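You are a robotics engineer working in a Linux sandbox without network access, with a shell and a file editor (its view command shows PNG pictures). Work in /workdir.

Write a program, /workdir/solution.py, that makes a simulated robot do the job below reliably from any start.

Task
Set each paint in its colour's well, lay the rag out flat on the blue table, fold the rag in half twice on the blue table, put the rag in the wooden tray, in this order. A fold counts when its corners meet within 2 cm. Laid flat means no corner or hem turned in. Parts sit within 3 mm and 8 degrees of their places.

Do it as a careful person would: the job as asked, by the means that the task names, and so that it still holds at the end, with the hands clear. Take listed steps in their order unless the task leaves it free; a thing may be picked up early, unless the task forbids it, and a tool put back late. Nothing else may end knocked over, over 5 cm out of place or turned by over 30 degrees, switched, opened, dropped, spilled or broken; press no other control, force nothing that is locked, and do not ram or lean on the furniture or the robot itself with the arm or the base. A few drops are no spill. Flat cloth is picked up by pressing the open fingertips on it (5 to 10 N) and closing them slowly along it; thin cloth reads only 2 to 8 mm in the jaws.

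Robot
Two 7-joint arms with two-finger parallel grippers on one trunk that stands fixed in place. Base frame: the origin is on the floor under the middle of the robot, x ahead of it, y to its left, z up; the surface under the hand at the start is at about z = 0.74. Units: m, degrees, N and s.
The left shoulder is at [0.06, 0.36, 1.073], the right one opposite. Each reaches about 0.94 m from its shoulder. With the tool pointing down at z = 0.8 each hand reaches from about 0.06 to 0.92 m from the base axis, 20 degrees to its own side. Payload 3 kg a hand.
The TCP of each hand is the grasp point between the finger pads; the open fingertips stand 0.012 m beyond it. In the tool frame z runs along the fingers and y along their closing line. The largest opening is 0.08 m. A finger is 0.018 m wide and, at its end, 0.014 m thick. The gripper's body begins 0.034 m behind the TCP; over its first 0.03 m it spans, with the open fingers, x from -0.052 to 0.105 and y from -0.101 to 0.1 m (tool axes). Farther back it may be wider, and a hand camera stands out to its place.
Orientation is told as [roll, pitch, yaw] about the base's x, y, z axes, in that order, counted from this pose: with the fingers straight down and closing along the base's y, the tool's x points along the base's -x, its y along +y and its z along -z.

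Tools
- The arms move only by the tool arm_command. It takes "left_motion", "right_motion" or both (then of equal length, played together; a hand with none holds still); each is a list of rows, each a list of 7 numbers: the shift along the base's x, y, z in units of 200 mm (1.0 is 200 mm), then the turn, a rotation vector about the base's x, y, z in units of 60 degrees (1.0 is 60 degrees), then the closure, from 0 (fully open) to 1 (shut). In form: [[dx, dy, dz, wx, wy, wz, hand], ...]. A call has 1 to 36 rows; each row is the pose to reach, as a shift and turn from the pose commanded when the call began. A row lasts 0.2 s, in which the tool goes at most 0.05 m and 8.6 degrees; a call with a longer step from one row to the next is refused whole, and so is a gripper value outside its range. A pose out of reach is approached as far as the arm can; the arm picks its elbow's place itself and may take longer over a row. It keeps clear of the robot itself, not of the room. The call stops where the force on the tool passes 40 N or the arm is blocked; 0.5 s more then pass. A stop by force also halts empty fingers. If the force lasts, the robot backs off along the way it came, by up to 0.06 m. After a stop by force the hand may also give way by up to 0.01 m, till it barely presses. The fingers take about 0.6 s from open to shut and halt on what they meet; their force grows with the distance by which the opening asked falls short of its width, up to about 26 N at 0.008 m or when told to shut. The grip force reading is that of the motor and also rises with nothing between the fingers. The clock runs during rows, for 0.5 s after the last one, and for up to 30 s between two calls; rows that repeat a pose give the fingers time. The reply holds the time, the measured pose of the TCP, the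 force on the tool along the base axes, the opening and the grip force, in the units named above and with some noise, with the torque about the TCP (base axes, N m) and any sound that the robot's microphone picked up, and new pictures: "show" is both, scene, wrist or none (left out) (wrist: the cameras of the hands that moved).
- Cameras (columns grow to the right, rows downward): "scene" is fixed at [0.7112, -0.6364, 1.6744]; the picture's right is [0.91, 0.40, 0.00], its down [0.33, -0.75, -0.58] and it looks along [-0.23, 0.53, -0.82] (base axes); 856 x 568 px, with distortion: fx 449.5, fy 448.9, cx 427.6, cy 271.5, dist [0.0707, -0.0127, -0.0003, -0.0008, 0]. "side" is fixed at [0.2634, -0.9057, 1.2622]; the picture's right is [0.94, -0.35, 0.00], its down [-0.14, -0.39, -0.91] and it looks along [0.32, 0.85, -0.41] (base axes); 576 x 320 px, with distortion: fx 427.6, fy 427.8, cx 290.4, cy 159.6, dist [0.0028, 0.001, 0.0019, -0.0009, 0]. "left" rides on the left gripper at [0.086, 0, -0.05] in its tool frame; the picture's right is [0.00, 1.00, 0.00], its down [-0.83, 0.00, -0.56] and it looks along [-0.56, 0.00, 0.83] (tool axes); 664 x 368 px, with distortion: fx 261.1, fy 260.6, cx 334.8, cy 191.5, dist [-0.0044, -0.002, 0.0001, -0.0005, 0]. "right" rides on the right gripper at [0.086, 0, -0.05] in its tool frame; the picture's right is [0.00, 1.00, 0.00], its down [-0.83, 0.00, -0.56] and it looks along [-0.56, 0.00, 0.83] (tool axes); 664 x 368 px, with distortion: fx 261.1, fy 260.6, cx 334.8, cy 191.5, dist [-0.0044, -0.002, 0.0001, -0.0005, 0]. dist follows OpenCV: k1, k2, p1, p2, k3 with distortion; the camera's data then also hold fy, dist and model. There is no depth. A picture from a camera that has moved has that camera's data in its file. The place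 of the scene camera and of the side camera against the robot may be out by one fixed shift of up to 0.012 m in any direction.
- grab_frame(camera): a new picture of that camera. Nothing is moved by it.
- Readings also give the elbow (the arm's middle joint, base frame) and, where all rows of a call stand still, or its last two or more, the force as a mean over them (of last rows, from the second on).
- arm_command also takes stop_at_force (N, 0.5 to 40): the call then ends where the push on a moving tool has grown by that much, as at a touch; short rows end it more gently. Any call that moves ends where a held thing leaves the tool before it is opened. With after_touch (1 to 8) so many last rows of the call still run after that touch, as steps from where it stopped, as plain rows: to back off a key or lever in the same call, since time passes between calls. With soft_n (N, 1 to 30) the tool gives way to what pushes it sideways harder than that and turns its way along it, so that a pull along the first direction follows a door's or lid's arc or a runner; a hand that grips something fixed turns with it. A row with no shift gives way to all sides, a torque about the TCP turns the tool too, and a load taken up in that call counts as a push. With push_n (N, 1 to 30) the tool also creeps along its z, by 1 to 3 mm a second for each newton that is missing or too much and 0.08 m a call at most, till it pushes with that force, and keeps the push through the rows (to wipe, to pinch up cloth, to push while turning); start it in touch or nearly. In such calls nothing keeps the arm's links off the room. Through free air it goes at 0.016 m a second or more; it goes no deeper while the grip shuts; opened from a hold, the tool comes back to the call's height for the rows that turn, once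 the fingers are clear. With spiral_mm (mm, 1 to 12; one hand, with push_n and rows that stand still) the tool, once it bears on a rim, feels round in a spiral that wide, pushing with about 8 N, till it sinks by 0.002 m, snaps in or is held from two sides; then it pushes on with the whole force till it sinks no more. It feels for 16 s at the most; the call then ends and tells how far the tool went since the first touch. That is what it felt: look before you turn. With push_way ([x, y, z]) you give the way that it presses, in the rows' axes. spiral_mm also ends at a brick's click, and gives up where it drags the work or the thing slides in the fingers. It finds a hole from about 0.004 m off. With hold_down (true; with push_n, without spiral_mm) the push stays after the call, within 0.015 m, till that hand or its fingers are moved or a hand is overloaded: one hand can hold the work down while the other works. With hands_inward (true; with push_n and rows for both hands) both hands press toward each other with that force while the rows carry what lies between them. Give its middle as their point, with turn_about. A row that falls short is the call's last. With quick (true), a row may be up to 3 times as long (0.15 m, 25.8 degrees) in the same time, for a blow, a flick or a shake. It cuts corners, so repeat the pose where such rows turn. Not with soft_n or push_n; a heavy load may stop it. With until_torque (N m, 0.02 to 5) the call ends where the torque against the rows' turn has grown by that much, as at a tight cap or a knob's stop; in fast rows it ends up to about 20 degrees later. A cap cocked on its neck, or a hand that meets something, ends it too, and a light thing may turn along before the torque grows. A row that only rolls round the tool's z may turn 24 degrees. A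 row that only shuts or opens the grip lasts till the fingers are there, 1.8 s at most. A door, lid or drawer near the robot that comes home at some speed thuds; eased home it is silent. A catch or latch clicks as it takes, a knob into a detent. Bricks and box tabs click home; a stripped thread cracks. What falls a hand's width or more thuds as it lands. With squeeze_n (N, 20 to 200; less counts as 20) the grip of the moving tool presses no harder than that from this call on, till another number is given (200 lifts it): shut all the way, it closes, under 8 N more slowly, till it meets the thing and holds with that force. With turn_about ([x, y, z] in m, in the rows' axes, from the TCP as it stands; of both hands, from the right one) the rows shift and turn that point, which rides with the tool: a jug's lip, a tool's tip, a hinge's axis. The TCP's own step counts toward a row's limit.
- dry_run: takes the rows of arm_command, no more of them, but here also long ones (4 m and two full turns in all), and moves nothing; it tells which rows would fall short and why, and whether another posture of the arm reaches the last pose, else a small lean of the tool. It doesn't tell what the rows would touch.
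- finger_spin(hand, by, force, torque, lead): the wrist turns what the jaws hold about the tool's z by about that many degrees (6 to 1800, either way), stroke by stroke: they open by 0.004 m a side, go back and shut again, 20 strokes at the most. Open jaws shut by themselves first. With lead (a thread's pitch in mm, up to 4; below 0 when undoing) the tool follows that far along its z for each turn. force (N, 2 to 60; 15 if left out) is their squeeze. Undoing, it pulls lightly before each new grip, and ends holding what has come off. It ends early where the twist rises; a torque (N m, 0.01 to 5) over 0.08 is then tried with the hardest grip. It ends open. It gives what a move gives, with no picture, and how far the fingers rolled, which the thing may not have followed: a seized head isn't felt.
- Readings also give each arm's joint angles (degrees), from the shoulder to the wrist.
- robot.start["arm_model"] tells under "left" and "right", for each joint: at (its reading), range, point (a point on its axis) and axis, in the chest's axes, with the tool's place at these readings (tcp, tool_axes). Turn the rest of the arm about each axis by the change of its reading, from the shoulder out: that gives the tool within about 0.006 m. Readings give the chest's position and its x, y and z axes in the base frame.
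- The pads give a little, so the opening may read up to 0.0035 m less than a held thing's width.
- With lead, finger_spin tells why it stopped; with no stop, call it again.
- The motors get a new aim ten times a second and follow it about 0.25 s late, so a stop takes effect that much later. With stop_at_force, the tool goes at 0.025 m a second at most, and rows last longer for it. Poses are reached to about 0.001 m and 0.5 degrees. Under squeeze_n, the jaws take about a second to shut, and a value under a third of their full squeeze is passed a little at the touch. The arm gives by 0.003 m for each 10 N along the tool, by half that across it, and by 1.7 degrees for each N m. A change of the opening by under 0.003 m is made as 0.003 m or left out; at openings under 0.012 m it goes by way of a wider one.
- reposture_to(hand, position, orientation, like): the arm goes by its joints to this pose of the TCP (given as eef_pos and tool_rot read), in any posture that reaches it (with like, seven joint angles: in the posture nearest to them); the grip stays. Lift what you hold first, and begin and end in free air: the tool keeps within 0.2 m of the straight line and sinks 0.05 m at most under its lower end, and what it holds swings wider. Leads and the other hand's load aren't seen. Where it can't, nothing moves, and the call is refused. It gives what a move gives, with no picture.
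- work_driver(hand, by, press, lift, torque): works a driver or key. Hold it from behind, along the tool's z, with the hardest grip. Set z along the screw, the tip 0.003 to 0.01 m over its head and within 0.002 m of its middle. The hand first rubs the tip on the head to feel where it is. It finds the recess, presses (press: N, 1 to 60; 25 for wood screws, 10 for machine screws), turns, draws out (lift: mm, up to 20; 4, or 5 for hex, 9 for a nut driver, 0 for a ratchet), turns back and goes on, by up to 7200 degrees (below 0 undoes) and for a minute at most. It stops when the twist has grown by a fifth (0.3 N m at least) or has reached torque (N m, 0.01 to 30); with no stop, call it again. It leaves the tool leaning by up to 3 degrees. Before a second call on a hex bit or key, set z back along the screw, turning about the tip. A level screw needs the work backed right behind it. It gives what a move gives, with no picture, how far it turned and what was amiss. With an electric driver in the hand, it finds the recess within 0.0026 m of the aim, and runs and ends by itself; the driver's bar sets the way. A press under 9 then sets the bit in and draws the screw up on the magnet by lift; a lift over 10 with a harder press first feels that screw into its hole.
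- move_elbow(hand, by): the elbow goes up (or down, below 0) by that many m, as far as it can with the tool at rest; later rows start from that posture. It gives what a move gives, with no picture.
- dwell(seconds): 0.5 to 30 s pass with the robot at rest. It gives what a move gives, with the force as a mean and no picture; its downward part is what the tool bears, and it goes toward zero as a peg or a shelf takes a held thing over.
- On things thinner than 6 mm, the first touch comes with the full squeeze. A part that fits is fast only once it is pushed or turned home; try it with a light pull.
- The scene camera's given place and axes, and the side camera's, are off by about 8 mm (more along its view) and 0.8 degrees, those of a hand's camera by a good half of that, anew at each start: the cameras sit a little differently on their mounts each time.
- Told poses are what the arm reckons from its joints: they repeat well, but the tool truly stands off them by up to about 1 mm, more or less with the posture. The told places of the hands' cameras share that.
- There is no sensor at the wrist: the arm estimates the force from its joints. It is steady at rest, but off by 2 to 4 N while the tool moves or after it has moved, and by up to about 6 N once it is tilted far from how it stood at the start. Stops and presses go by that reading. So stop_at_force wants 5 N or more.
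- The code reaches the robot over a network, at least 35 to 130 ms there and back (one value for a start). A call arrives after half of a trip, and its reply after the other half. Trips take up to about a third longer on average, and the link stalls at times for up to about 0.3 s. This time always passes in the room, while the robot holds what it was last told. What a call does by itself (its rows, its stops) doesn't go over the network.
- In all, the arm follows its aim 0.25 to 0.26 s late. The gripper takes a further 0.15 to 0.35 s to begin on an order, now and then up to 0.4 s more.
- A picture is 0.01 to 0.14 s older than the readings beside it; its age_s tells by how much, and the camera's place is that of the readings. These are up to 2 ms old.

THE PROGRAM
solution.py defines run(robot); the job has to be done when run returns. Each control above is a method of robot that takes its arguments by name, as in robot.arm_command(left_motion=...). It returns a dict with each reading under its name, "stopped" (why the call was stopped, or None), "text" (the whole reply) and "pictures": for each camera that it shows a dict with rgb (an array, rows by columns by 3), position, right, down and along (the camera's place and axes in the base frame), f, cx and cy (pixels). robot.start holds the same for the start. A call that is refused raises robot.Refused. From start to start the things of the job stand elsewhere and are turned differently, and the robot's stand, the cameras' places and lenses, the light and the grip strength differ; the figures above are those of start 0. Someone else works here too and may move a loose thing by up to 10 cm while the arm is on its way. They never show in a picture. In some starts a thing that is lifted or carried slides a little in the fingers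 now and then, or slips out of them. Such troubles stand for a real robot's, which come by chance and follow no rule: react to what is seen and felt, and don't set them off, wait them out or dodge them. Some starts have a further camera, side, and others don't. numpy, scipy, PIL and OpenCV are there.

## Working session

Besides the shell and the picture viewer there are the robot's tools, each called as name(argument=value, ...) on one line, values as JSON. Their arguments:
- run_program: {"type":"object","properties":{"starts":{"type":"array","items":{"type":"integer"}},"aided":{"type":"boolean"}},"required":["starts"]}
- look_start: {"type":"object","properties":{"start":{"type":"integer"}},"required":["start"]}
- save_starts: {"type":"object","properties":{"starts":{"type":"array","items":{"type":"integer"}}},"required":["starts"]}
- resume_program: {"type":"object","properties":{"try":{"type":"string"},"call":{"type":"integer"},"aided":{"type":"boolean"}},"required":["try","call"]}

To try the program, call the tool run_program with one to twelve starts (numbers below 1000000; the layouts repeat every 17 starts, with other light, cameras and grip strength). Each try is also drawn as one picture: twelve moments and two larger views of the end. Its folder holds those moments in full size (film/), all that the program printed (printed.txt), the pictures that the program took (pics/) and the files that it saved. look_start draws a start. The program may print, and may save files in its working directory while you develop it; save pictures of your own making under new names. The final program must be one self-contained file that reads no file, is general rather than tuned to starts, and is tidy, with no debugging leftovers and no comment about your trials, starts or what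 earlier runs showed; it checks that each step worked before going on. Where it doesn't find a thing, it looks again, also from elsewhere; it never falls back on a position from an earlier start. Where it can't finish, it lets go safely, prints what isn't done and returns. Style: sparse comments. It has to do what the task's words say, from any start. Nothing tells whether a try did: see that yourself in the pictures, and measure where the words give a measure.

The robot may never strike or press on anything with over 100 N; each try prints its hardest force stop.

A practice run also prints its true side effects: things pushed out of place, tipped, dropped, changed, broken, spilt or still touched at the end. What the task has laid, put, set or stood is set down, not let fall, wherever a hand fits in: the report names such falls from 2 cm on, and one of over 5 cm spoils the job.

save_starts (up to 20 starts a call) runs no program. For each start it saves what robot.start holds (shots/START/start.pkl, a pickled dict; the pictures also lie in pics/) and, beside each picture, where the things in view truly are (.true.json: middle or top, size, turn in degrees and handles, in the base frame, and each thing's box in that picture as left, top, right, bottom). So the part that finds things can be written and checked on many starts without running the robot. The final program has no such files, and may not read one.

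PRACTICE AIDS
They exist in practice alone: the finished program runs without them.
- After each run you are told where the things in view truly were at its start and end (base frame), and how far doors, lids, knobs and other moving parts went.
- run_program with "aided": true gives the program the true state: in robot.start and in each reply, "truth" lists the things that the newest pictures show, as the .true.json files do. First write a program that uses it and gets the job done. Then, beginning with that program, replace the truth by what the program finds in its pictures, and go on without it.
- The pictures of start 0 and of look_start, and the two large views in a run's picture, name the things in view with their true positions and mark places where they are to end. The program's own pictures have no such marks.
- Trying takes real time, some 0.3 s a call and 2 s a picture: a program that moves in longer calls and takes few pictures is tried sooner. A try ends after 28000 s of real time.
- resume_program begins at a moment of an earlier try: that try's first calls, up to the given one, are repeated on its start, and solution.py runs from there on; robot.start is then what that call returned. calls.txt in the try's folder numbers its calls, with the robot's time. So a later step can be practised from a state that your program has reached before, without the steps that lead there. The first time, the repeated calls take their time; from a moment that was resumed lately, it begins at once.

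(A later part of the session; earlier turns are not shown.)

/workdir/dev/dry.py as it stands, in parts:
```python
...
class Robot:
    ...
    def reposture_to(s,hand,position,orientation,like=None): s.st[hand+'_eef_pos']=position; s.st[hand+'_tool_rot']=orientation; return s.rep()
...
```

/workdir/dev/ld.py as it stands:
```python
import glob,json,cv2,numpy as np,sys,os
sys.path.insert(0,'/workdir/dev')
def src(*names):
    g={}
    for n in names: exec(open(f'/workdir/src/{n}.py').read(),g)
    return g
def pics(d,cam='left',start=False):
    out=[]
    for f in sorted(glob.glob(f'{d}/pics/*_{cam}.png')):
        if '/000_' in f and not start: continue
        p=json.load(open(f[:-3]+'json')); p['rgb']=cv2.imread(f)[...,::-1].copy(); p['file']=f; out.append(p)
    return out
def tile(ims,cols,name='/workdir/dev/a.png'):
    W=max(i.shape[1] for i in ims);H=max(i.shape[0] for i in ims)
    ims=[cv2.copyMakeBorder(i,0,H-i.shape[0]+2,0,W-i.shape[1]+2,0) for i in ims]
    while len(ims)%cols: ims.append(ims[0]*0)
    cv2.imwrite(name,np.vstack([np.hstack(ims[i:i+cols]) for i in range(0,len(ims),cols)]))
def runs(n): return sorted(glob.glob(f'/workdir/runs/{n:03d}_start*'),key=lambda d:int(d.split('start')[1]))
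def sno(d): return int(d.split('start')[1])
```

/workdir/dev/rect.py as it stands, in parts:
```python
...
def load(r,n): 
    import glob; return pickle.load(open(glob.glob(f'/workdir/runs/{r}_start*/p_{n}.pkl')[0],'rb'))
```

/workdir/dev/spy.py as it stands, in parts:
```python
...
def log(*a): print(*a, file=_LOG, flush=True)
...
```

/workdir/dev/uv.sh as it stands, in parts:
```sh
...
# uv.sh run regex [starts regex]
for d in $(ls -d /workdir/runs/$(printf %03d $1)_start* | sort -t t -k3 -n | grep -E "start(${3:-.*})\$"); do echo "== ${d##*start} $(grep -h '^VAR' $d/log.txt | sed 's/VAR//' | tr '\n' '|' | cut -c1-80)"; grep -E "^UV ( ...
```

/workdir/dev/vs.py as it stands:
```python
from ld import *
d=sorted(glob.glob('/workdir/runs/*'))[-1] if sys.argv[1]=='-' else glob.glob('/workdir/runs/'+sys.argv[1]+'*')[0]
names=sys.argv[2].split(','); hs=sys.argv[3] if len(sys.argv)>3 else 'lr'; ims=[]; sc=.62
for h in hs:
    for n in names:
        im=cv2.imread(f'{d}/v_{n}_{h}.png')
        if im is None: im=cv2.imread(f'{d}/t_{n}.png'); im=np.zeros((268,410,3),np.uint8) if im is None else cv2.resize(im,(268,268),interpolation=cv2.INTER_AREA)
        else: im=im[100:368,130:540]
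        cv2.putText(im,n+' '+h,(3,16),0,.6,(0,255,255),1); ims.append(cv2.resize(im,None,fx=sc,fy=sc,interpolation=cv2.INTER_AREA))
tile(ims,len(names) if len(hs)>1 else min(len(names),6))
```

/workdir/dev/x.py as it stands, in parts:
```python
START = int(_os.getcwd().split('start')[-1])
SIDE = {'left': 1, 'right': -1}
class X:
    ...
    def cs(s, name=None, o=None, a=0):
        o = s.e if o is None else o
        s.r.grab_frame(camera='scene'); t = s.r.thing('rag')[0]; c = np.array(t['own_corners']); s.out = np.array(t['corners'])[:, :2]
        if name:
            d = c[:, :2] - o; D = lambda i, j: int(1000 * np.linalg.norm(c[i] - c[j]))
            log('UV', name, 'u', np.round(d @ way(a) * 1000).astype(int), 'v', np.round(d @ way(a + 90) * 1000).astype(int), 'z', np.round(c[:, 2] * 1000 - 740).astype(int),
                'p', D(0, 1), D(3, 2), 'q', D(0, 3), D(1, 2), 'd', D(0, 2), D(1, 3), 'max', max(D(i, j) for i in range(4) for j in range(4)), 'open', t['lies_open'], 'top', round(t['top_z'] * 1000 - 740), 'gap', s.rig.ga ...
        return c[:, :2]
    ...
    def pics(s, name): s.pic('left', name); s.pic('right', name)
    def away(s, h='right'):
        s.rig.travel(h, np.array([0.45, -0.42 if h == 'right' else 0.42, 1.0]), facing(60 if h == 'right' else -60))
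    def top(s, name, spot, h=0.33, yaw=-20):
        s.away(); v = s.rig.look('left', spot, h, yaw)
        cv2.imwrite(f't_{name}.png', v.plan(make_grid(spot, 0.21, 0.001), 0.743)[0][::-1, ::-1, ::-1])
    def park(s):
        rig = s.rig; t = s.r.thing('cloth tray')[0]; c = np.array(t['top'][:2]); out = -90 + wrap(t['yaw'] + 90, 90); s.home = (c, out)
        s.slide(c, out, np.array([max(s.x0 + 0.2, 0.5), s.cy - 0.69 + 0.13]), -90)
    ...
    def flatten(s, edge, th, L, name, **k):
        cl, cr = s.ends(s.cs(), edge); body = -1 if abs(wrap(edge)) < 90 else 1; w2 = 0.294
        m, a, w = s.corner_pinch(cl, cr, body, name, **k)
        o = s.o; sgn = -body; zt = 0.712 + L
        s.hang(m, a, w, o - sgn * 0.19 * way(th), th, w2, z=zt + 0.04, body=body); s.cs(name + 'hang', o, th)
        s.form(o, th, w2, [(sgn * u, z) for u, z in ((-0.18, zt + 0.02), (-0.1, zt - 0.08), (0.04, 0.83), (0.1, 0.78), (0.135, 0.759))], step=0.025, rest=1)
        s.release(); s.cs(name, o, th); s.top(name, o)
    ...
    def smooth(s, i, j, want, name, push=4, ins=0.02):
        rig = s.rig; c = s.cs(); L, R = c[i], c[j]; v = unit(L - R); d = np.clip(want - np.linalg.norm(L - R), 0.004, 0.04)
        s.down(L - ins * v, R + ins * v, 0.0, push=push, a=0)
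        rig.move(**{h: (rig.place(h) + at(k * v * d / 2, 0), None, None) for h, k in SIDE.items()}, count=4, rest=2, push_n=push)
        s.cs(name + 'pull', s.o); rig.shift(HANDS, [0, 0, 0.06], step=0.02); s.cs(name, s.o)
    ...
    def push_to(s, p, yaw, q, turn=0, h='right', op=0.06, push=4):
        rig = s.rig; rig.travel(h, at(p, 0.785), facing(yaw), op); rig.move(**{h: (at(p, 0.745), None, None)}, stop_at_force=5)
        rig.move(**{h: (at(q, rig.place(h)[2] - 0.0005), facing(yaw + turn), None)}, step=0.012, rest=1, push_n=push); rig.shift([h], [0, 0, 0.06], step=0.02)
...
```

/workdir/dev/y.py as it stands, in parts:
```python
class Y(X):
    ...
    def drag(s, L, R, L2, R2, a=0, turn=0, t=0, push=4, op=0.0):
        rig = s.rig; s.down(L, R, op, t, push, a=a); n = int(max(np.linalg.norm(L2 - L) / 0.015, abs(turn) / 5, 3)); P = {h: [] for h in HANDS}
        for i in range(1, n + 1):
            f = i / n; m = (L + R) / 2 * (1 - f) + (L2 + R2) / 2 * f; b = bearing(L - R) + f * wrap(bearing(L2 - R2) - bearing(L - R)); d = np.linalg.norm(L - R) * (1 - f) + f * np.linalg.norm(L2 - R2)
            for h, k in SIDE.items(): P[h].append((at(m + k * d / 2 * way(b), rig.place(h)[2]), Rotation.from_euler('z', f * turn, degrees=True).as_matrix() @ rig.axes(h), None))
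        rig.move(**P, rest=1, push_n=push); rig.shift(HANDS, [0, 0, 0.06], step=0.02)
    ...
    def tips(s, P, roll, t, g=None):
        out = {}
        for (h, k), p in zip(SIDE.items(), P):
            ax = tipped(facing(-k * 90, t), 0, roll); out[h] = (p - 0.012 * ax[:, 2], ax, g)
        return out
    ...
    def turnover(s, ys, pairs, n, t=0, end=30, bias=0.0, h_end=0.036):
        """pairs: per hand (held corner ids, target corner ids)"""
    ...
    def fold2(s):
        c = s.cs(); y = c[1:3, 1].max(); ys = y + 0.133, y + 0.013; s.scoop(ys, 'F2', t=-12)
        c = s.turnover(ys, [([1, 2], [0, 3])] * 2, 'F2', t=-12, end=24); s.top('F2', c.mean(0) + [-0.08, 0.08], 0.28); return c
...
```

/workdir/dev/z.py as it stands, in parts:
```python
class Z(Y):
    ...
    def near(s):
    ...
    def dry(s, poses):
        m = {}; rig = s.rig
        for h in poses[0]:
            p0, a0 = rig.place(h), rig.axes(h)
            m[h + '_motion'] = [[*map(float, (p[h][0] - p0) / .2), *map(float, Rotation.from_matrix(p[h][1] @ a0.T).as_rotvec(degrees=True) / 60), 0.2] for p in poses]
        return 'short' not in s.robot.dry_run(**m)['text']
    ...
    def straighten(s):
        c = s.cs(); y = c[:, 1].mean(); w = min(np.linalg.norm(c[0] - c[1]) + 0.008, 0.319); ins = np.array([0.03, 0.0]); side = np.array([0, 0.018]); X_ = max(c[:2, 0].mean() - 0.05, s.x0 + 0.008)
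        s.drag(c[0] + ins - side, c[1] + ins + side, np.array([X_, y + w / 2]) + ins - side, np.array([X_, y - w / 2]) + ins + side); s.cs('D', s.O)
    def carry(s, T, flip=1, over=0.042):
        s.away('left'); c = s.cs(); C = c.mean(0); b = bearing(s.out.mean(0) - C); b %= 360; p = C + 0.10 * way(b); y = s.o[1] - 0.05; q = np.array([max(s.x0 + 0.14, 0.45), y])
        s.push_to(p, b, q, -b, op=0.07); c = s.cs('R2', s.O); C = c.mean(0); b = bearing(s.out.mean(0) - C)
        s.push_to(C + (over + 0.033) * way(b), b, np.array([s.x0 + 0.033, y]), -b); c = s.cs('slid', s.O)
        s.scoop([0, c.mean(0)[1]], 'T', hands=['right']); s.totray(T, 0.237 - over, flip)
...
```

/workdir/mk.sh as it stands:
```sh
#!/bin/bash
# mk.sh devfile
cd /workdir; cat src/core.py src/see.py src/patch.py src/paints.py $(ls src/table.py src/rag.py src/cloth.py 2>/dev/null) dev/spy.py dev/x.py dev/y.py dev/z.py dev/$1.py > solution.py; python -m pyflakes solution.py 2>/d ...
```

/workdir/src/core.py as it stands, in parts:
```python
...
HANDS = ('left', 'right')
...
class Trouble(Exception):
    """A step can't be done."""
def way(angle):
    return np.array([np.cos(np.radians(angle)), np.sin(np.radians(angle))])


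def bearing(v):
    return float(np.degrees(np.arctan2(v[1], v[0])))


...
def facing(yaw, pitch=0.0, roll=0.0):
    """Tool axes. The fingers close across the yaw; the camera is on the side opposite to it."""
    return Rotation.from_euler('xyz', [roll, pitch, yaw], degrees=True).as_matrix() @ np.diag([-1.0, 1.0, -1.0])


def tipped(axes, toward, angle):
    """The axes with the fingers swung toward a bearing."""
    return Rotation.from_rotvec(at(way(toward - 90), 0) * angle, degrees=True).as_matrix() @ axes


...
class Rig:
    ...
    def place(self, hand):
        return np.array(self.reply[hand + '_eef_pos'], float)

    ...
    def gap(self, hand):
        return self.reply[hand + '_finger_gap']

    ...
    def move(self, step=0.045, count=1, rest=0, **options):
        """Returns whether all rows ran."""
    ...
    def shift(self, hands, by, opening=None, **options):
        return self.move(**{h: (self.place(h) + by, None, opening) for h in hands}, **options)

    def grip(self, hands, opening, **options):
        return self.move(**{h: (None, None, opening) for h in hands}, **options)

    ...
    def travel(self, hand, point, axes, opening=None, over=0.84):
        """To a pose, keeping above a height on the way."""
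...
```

View /workdir/dev/a.png

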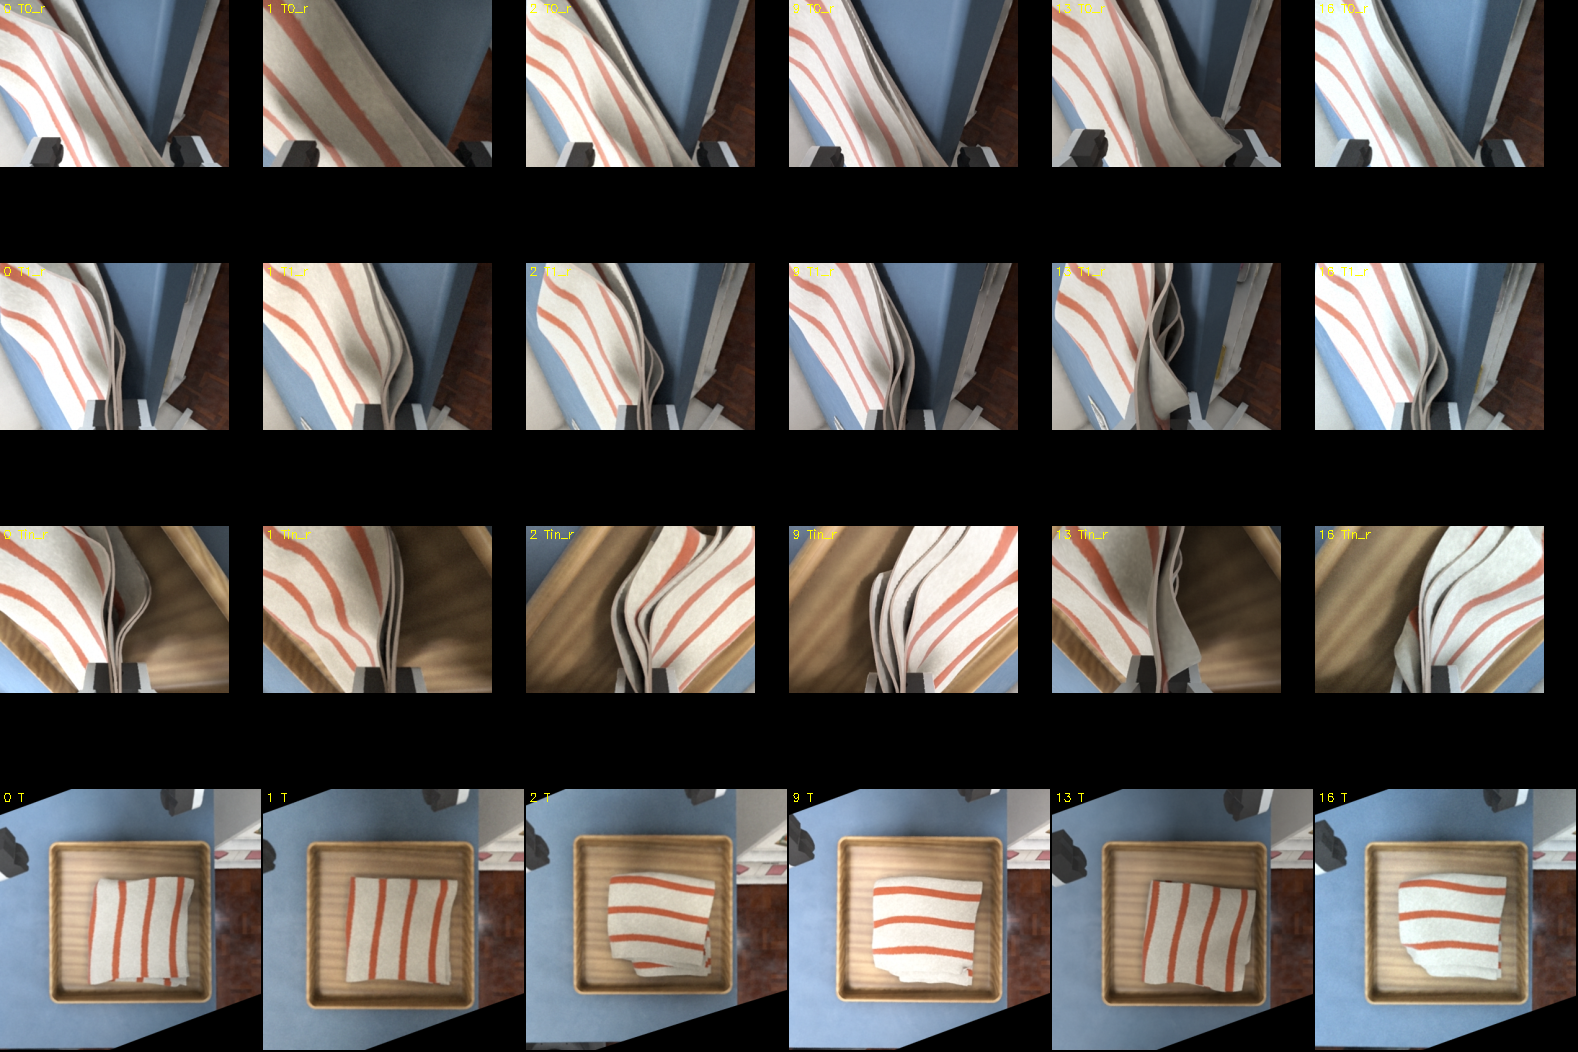

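```bash
cd /workdir; for s in 6 1; do echo == $s; grep -E "^UV (E1|E2|F1shut|F1down|F1|F2shut|F2down|F2) |^N" runs/052_start$s/log.txt | sed -E 's/  */ /g; s/\[ /[/g; s/ p [0-9]+ [0-9]+ q [0-9]+ [0-9]+ d [0-9]+ [0-9]+//; s/open [0-9.]+ //'; done; grep -A3 "STOP.*40" runs/052_start4/log.txt | cut -c1-400; grep -B3 "^UV F1shut" -h runs/052_start*/log.txt >/dev/null; for s in 0 1 2 3 4 7 9 13; do grep -B12 "^UV F2shut" runs/052_start$s/log.txt | grep -E "^    [lr]" | sed -E 's/ q=.*//' | tr '\n' ' ' | sed -E 's/  */ /g' | cut -c1-420; echo; done; cd dev; python vs.py 052_start6 F10,F11,F20,F21
```

```text
== 6
UV E1 u [-28 -33 285 286] v [163 -155 -153 162] z [-10 2 1 1] max 449 top 7 gap 0.0 0.0
N F1 roll 20
UV F1shut u [-2 -10 265 279] v [164 -127 -163 154] z [19 35 1 1] max 422 top 35 gap 0.0029 0.0019
N F1 depth [7. 26.]
UV F1down u [253 248 269 267] v [157 -160 -160 156] z [43 59 2 1] max 321 top 59 gap 0.0029 0.0016
UV F1 u [278 292 272 267] v [159 -147 -159 158] z [21 1 1 1] max 318 top 21 gap 0.04 0.0394
UV E2 u [281 -27 -34 280] v [-79 -85 -65 -66] z [19 -6 -18 1] max 317 top 19 gap 0.0 0.0
N F2 roll 18
UV F2shut u [269 -11 -10 266] v [-79 -78 -54 -65] z [19 24 1 1] max 280 top 40 gap 0.0042 0.0042
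N F2 depth [13. 13.]
UV F2down u [259 235 221 256] v [-80 -85 -61 -67] z [19 52 24 1] max 58 top 63 gap 0.0042 0.0038
UV F2 u [260 288 232 256] v [-88 -92 -61 -67] z [9 16 21 1] max 64 top 37 gap 0.0403 0.04
N T roll 20
== 1
UV E1 u [-30 -32 286 284] v [164 -154 -150 168] z [-8 3 1 7] max 451 top 7 gap 0.0 0.0
N F1 roll 28
UV F1shut u [-16 -18 286 284] v [161 -150 -150 168] z [30 31 1 6] max 439 top 31 gap 0.0019 0.0019
N F1 depth [26. 28.]
UV F1down u [256 255 279 280] v [166 -149 -150 165] z [57 58 1 6] max 321 top 58 gap 0.0019 0.0019
UV F1 u [279 286 280 281] v [169 -149 -150 166] z [4 1 1 2] max 319 top 17 gap 0.0399 0.0399
UV E2 u [286 -31 -32 285] v [-81 -82 -77 -82] z [4 -5 -7 2] max 318 top 16 gap 0.0 0.0
N F2 roll 28
UV F2shut u [286 -19 -19 284] v [-81 -78 -73 -82] z [4 33 30 2] max 306 top 34 gap 0.0027 0.0029
N F2 depth [27. 27.]
UV F2down u [284 256 255 281] v [-81 -84 -80 -82] z [4 60 61 2] max 64 top 63 gap 0.0027 0.0029
UV F2 u [284 283 277 281] v [-82 -86 -81 -82] z [4 10 14 1] max 13 top 25 gap 0.0398 0.0398
N T roll 28
    STOP stopped in row 7 (right hand): the force on the tool passed its limit at 40 N (the readings are from after the stop); the commanded pose is now the measured one
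#197 pic left
#198 pic right
#199 t=288.8 (7s) 7 
 r [0.3584, -0.0675, 0.7464] [-46.0, -8.2, 98.6] F=[-0.4, 0.2, 0.4] gap=0.0659 gf=0.0 l [0.3438, 0.0578, 0.7553] [45.2, -8.2, -98.7] F=[-8.0, -2.9, -0.1] gap=0.0221 gf=4.9 r [0.3433, -0.0688, 0.7548] [-44.5, -8.3, 98.8] F=[-9.5, -0.3, -9.1] gap=0.0221 gf=6.3 l [0.3441, 0.0572, 0.7581] [45.2, -8.2, -98.4] F=[-5.1, -0.2, 0.2] gap=0.0035 gf=8.7 r [0.3436, -0.0682, 0.758] [-45.1, -8.5, 98.9] F=[-8.8, 0.5, 1.3] gap=0.0029

 r [0.3151, -0.0668, 0.742] [-28.4, -10.6, 96.0] F=[-1.8, -1.7, -0.6] gap=0.076 gf=0.1 l [0.2968, 0.0591, 0.758] [42.3, -8.8, -98.1] F=[-2.1, 0.0, -4.0] gap=0.0294 gf=3.0 r [0.2964, -0.0661, 0.7577] [-42.8, -8.7, 98.0] F=[-2.0, -1.5, -3.3] gap=0.0286 gf=1.3 l [0.296, 0.0589, 0.7596] [42.1, -8.7, -97.9] F=[-3.7, 1.5, 3.8] gap=0.0027 gf=24.4 r [0.2962, -0.0665, 0.7595] [-42.6, -8.7, 98.0] F=[-4.7, -1.9, 5.2] gap=0.0029

 r [0.5081, -0.0943, 0.7455] [-45.1, -8.5, 98.4] F=[-3.3, 1.8, -1.0] gap=0.0662 gf=0.7 l [0.4925, 0.0306, 0.7542] [45.1, -8.4, -98.6] F=[-7.3, 1.1, -0.2] gap=0.0218 gf=5.3 r [0.4922, -0.0949, 0.754] [-45.3, -8.6, 98.6] F=[-10.1, -0.1, -7.5] gap=0.0218 gf=6.4 l [0.4938, 0.0305, 0.7582] [45.2, -8.4, -98.7] F=[-9.3, 2.3, 1.9] gap=0.0041 gf=28.5 r [0.4933, -0.0949, 0.7578] [-45.3, -8.3, 98.5] F=[-12.0, -1.5, 0.3] gap=0.0

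 r [0.4582, -0.0689, 0.7462] [-45.4, -8.6, 98.6] F=[1.0, -1.6, -0.3] gap=0.066 gf=0.0 l [0.4429, 0.057, 0.7549] [45.2, -8.5, -98.7] F=[-4.9, -0.2, 0.8] gap=0.0208 gf=4.2 r [0.4435, -0.0685, 0.755] [-45.3, -8.4, 98.6] F=[-8.0, -1.5, -6.1] gap=0.0218 gf=5.3 l [0.4444, 0.0567, 0.759] [45.4, -8.3, -98.5] F=[-4.6, 0.4, 3.2] gap=0.0026 gf=30.1 r [0.4442, -0.0677, 0.7584] [-45.6, -8.3, 98.6] F=[-8.7, -2.5, 1.5] gap=0.003 gf

 r [0.4564, 0.0067, 0.7443] [-45.2, -8.8, 98.7] F=[-4.2, -0.8, -2.1] gap=0.0663 gf=1.4 l [0.4431, 0.1319, 0.7551] [44.9, -8.8, -98.5] F=[-6.8, 0.8, -0.7] gap=0.0205 gf=4.3 r [0.4417, 0.0057, 0.7529] [-44.7, -8.2, 98.6] F=[-10.8, -0.7, -11.3] gap=0.0268 gf=7.5 l [0.4445, 0.1315, 0.759] [45.2, -8.7, -98.6] F=[-6.5, -1.0, 4.1] gap=0.0034 gf=24.1 r [0.4348, 0.0057, 0.7502] [-43.6, -8.3, 98.7] F=[-23.5, -0.3, -13.1] gap=0

 l [0.3418, 0.0293, 0.7547] [45.0, -8.7, -98.5] F=[-1.2, 2.6, -0.5] gap=0.0179 gf=2.0 r [0.3428, -0.0969, 0.7545] [-45.1, -8.4, 99.0] F=[-0.9, -0.3, -1.6] gap=0.0212 gf=1.5 l [0.3416, 0.0288, 0.7559] [45.3, -8.6, -98.8] F=[-3.0, 1.8, 3.9] gap=0.0032 gf=19.7 r [0.3417, -0.0964, 0.7561] [-44.9, -8.3, 99.2] F=[-6.1, 0.3, 2.2] gap=0.0029 gf=22.1 

 r [0.4076, -0.0629, 0.7451] [-45.4, -8.4, 98.9] F=[2.9, -0.8, -1.5] gap=0.066 gf=0.1 l [0.3926, 0.0612, 0.7548] [44.9, -8.1, -98.7] F=[-9.3, -1.9, -0.2] gap=0.0207 gf=6.0 r [0.3929, -0.0637, 0.7552] [-45.0, -8.7, 98.2] F=[-5.7, -2.9, -6.0] gap=0.0211 gf=5.2 l [0.394, 0.0608, 0.7584] [45.1, -8.2, -98.7] F=[-7.2, -0.8, 2.5] gap=0.0029 gf=21.8 r [0.3951, -0.0632, 0.7595] [-45.4, -8.6, 98.5] F=[-4.7, -2.5, 5.5] gap=0.00

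 r [0.3586, -0.0984, 0.7456] [-45.3, -8.7, 98.4] F=[0.4, 0.5, -2.6] gap=0.0659 gf=0.0 l [0.3429, 0.0265, 0.7556] [44.9, -8.5, -98.4] F=[-10.8, -1.0, -3.5] gap=0.0211 gf=5.2 r [0.3431, -0.0995, 0.7551] [-45.2, -8.3, 98.8] F=[-10.5, 2.6, -7.3] gap=0.0222 gf=6.6 l [0.3441, 0.0263, 0.7585] [45.5, -8.5, -98.9] F=[-9.8, -1.8, -1.4] gap=0.0032 gf=21.7 r [0.3451, -0.0991, 0.7595] [-45.1, -8.3, 98.8] F=[-7.7, 1.9, 3.1] gap=0.
```

View /workdir/dev/a.png

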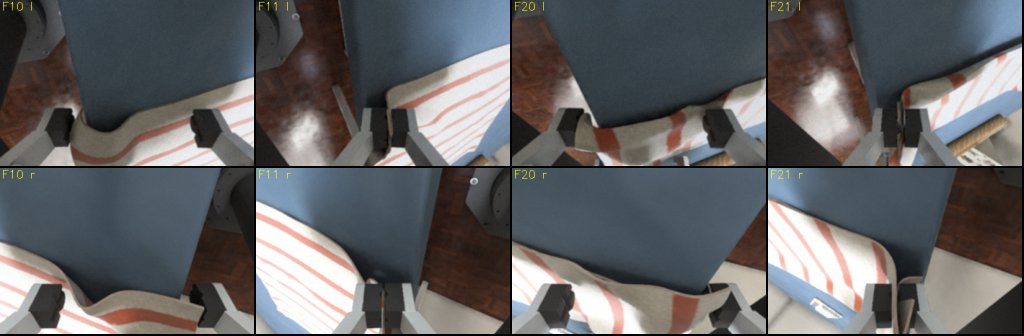

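```bash
cd /workdir; cat > dev/k3.py <<'E'

def run(robot):
    x = Z(robot); rig = x.rig; x0 = x.x0; h = 'right'; y = -0.3
    for yaw, g in ((90, 0.0), (0, 0.0), (90, 0.08)):
        rig.travel(h, np.array([x0 + 0.1, y, 0.775]), facing(yaw), g); rig.move(right=(np.array([x0 + 0.1, y, 0.74]), facing(yaw), None), stop_at_force=8); log('N top', yaw, g, rig.place(h), rig.reply['right_contact_force'])
        for z in (0.75, 0.738):
            if g: continue
            rig.travel(h, np.array([x0 - 0.04, y, z]), facing(yaw), g, over=0.79); rig.move(right=(np.array([x0, y, z]), facing(yaw), None), stop_at_force=8); log('N side', yaw, z, rig.place(h) - [x0, 0, 0], rig.reply['right_contact_force']); rig.shift([h], [-0.02, 0, 0])
    for g in (0.066, 0.02, 0.0):
        ax = tipped(facing(90), 0, 45); rig.travel(h, np.array([x0 + 0.2, y, 0.81]), ax, g); rig.move(right=(np.array([x0 + 0.2, y, 0.74]), ax, None), stop_at_force=8); log('N top45', g, rig.place(h), rig.reply['right_contact_force'])
    rig.shift([h], [0, 0, 0.1])
E
./mk.sh k3
```

```text
(no output)
```

run_program(starts=[10], aided=true)

```text
start 10: the program ran to its end; ended at 55 s after 26 calls; force stops 2, the hardest at 40 N; side effects: none; picture: runs/053_start10/film.png
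truly, at the start (base frame, m): enamel palette middle [0.577, 0.557, 0.745], turned 84.0 degrees; paint pan middle [0.419, 0.531, 0.751], turned -83.0 degrees; paint pan middle [0.43, 0.439, 0.751], turned -78.0 degrees; paint pan middle [0.408, 0.623, 0.751], turned -88.0 degrees; paint pan middle [0.414, 0.577, 0.751], turned -78.0 degrees; paint pan middle [0.425, 0.485, 0.751], turned -88.0 degrees; rag middle [0.567, 0.244, 0.75], its own corners [[0.426, 0.344, 0.741], [0.429, 0.17, 0.744], [0.714, 0.123, 0.741], [0.704, 0.335, 0.741]], 59% lying open; blue table top [0.695, 0.24, 0.74], turned 90.0 degrees; cloth tray top [0.636, -0.047, 0.745], turned -86.0 degrees; wooden tray middle [0.636, -0.047, 0.755], turned -86.0 degrees; grey paint tray middle [0.419, 0.531, 0.745], turned -83.0 degrees
truly, at the end (base frame, m): enamel palette middle [0.577, 0.557, 0.745], turned 84.0 degrees; paint pan middle [0.419, 0.531, 0.751], turned -83.0 degrees; paint pan middle [0.43, 0.439, 0.751], turned -78.0 degrees; paint pan middle [0.408, 0.623, 0.751], turned -88.0 degrees; paint pan middle [0.414, 0.577, 0.751], turned -78.0 degrees; paint pan middle [0.425, 0.485, 0.751], turned -88.0 degrees; rag middle [0.567, 0.244, 0.75], its own corners [[0.426, 0.344, 0.741], [0.429, 0.17, 0.744], [0.714, 0.123, 0.741], [0.704, 0.335, 0.741]], 59% lying open; blue table top [0.695, 0.24, 0.74], turned 90.0 degrees; cloth tray top [0.636, -0.047, 0.745], turned -86.0 degrees; wooden tray middle [0.636, -0.047, 0.755], turned -86.0 degrees; grey paint tray middle [0.419, 0.531, 0.745], turned -83.0 degrees
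```

```bash
cd /workdir; grep -E "^N |TEXT" runs/053_start10/log.txt | cut -c1-200; python - <<'E'
import json
for t in json.load(open('/workdir/runs/053_start10/truth_1.json')):
    if 'table' in t['name'] or 'tray' in t['name']: print(t)
E
```

```text
N top 90 0.0 [ 0.4555 -0.2998  0.7526] [1.2, -0.2, 0.4]
N side 90 0.75 [-0.0233 -0.2999  0.7486] [0.6, 0.2, 0.7]
N side 90 0.738 [-0.0235 -0.3     0.7378] [-0.2, 1.6, 0.0]
    TEXT right hand out of reach, approached as far as the arm can: row 11 (row 11: joint 6, 7 at its end (1 is at the shoulder); short by 0.009 m and 6.0 degrees)
    TEXT right hand out of reach, approached as far as the arm can: row 3 (row 3: joint 6, 7 at its end (1 is at the shoulder); short by 0.009 m and 3.0 degrees)
N top 0 0.0 [ 0.4375 -0.3009  0.7715] [-0.3, 0.1, 0.1]
    TEXT right hand out of reach, approached as far as the arm can: row 1 (row 1: joint 6, 7 at its end (1 is at the shoulder); short by 0.01 m and 1.0 degrees)
N side 0 0.75 [ 0.0063 -0.3004  0.7526] [-0.6, 0.6, -0.9]
N side 0 0.738 [-0.019  -0.2998  0.7382] [0.2, 0.6, -0.5]
    TEXT right hand out of reach, approached as far as the arm can: row 3 (row 3: joint 6, 7 at its end (1 is at the shoulder); short by 0.013 m and 0.0 degrees)
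N top 90 0.08 [ 0.435  -0.3006  0.7525] [0.4, -0.3, -0.2]
N top45 0.066 [ 0.5548 -0.3006  0.782 ] [0.5, -0.3, 1.4]
N top45 0.02 [ 0.5547 -0.2995  0.7811] [1.6, -0.2, 0.4]
N top45 0.0 [ 0.555  -0.3002  0.7817] [-0.7, -0.4, 0.0]
{'name': 'blue table', 'top': [0.695, 0.24, 0.74], 'size': [1.38, 0.68], 'yaw': 90.0}
{'name': 'cloth tray', 'top': [0.636, -0.047, 0.745], 'size': [0.23, 0.23], 'yaw': -86.0}
{'name': 'wooden tray', 'centre': [0.636, -0.047, 0.755], 'size': [0.24, 0.24, 0.03], 'yaw': -86.0, 'tilt': 0, 'foot_top_z': [0.74, 0.77]}
{'name': 'grey paint tray', 'centre': [0.419, 0.531, 0.745], 'size': [0.25, 0.08, 0.011], 'yaw': -83.0, 'tilt': 0, 'foot_top_z': [0.74, 0.751]}
```

```bash
cd /workdir
cat > dev/q12.py <<'E'

class W(Z):
    def scoop(s, ys, n, roll=45, t=0, hands=HANDS):
        rig = s.rig; E = s.x0 - 0.01; L = s.over
        def pose(dx, dz, g, r, out=0):
            P = s.tips([np.array([E + dx / 1000, y + k * out, 0.74 + dz / 1000]) + np.array([np.cos(np.radians(r)), 0, np.sin(np.radians(r))]) * g / 2 for y, k in zip(ys, (1, -1))], r, t, g)
            return {h: P[h] for h in hands}
        go = lambda P, **k: rig.move(**{h: [p[h] for p in P] for h in hands}, **k)
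        pre = pose(max(40, 385 - E * 1000), 140, 0.066, 45, 0.05)
        go([{h: (p, facing(-SIDE[h] * 90, t), g) for h, (p, _, g) in pre.items()}])
        for h in hands: rig.reply = s.r.reposture_to(hand=h, position=[float(a) for a in pre[h][0]], orientation=[float(a) for a in Rotation.from_matrix(pre[h][1] @ facing(0)).as_euler('xyz', degrees=True)], like=[45, 0, 0, 160, -125, 36, 70])
        for r0, r2, dz in ((42, 45, -32), (34, 45, -30), (27, 42, -28), (24, 38, -26), (20, 32, -18), (18, 30, -17), (17, 28, -15)):
            g = 0.078; x1 = min(-9, -L + 2 + (-8 - dz) * np.tan(np.radians(r0)) - 3); x2 = x1 + 1; e = s.ex
            P = [pose(-L - 12, 40, g, r0), pose(-L - 12, dz, g, r0), pose(x1, dz, g, r0), pose(x2, -5, 0.055, r0 + (r2 - r0) * 0.3), pose(x2 * 0.6, 6, 0.035, r0 + (r2 - r0) * 0.7), pose(e - 2, 6 + e + (45 - r2) * 0.4, 0.02, r2)]
            if s.dry(P): break
        else: raise Trouble('no scoop')
        log('N', n, 'roll', r0, round(x1)); s.roll = r2
        go(P[:1]); go(P[1:3], step=0.018, rest=1); s.pics(n + '0'); go(P[3:], count=2, rest=1)
        rig.grip(hands, 0, rest=1, squeeze_n=26); s.pics(n + '1'); s.cs(n + 'shut', s.O)
        if min(rig.gap(h) for h in hands) < 0.001: raise Trouble('empty')
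    def fold1(s):
        c = s.cs(); y = c[:2, 1].mean(); w = min(np.linalg.norm(c[0] - c[1]) + 0.008, 0.319); ins = np.array([0.05, 0.0]); side = np.array([0, 0.018]); X_ = s.x0 - 0.01 - s.over / 1000
        s.drag(c[0] + ins - side, c[1] + ins + side, np.array([X_, y + w / 2]) + ins - side, np.array([X_, y - w / 2]) + ins + side)
        c = s.cs('E1', s.O); ys = c[0, 1] - 0.013, c[1, 1] + 0.013; s.scoop(ys, 'F1')
        c = s.turnover(ys, [([0], [3]), ([1], [2])], 'F1'); s.top('F1', c.mean(0) - [0.08, 0], 0.3); return c
    def turn_strip(s):
        c = s.cs(); A, B = c[1:3].mean(0), c[[0, 3]].mean(0); b = bearing(B - A); H = (A + B) / 2
        P = lambda H, b, u, v: H + u * way(b) + v * way(b + 90); H2 = np.array([max(s.x0 + 0.18, 0.5), s.o[1] - 0.075])
        s.away('left'); s.push_to(P(H, b, 0, 0.075), b + 90 - 180, P(H2, 0, 0, 0.075), -b, op=0.08)
        c = s.cs('R', s.O); A, B = c[1:3].mean(0), c[[0, 3]].mean(0); b = bearing(B - A); A2 = np.array([s.x0 - 0.01 - s.over / 1000, A[1]])
        s.drag(P(A, b, 0.05, 0.133), P(A, b, 0.05, 0.013), P(A2, 0, 0.05, 0.133), P(A2, 0, 0.05, 0.013), a=b, turn=-b, t=-12)
        c = s.cs('E2', s.O); s.top('E2', A2 + [0.16, 0.07], 0.3); return c

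def run(robot):
    x = W(robot); v = {6: (23, 3, 26), 23: (23, -2, 26), 40: (28, 0, 30), 57: (19, 3, 22), 1: (23, 3, 26), 18: (28, 0, 31), 0: (23, 3, 26), 13: (28, 0, 31), 9: (23, 3, 26), 5: (28, 0, 31), 14: (23, 3, 31), 15: (28, 0, 26)}[START]; log('VAR', v)
    x.over, x.ex = v[:2]
    try:
        x.away('left'); x.park(); T = np.array([max(x.x0 + 0.2, 0.5), x.cy - 0.56]); x.near()
        x.flatten(0, 0, 0.32, 'A'); x.straighten()
        x.smooth(3, 1, 0.456, 'S1'); x.smooth(0, 2, 0.448, 'S2'); x.top('S', x.cs().mean(0))
        x.fold1(); x.turn_strip(); x.fold2(); x.over = v[2]; x.carry(T, 0, v[2] / 1000 + 0.01)
    except (Trouble, robot.Refused) as e: log('TROUBLE', e)
E
./mk.sh q12; python dev/dry.py 050_start10 1 6
```

```text
1 ok 223
6 ok 223
```

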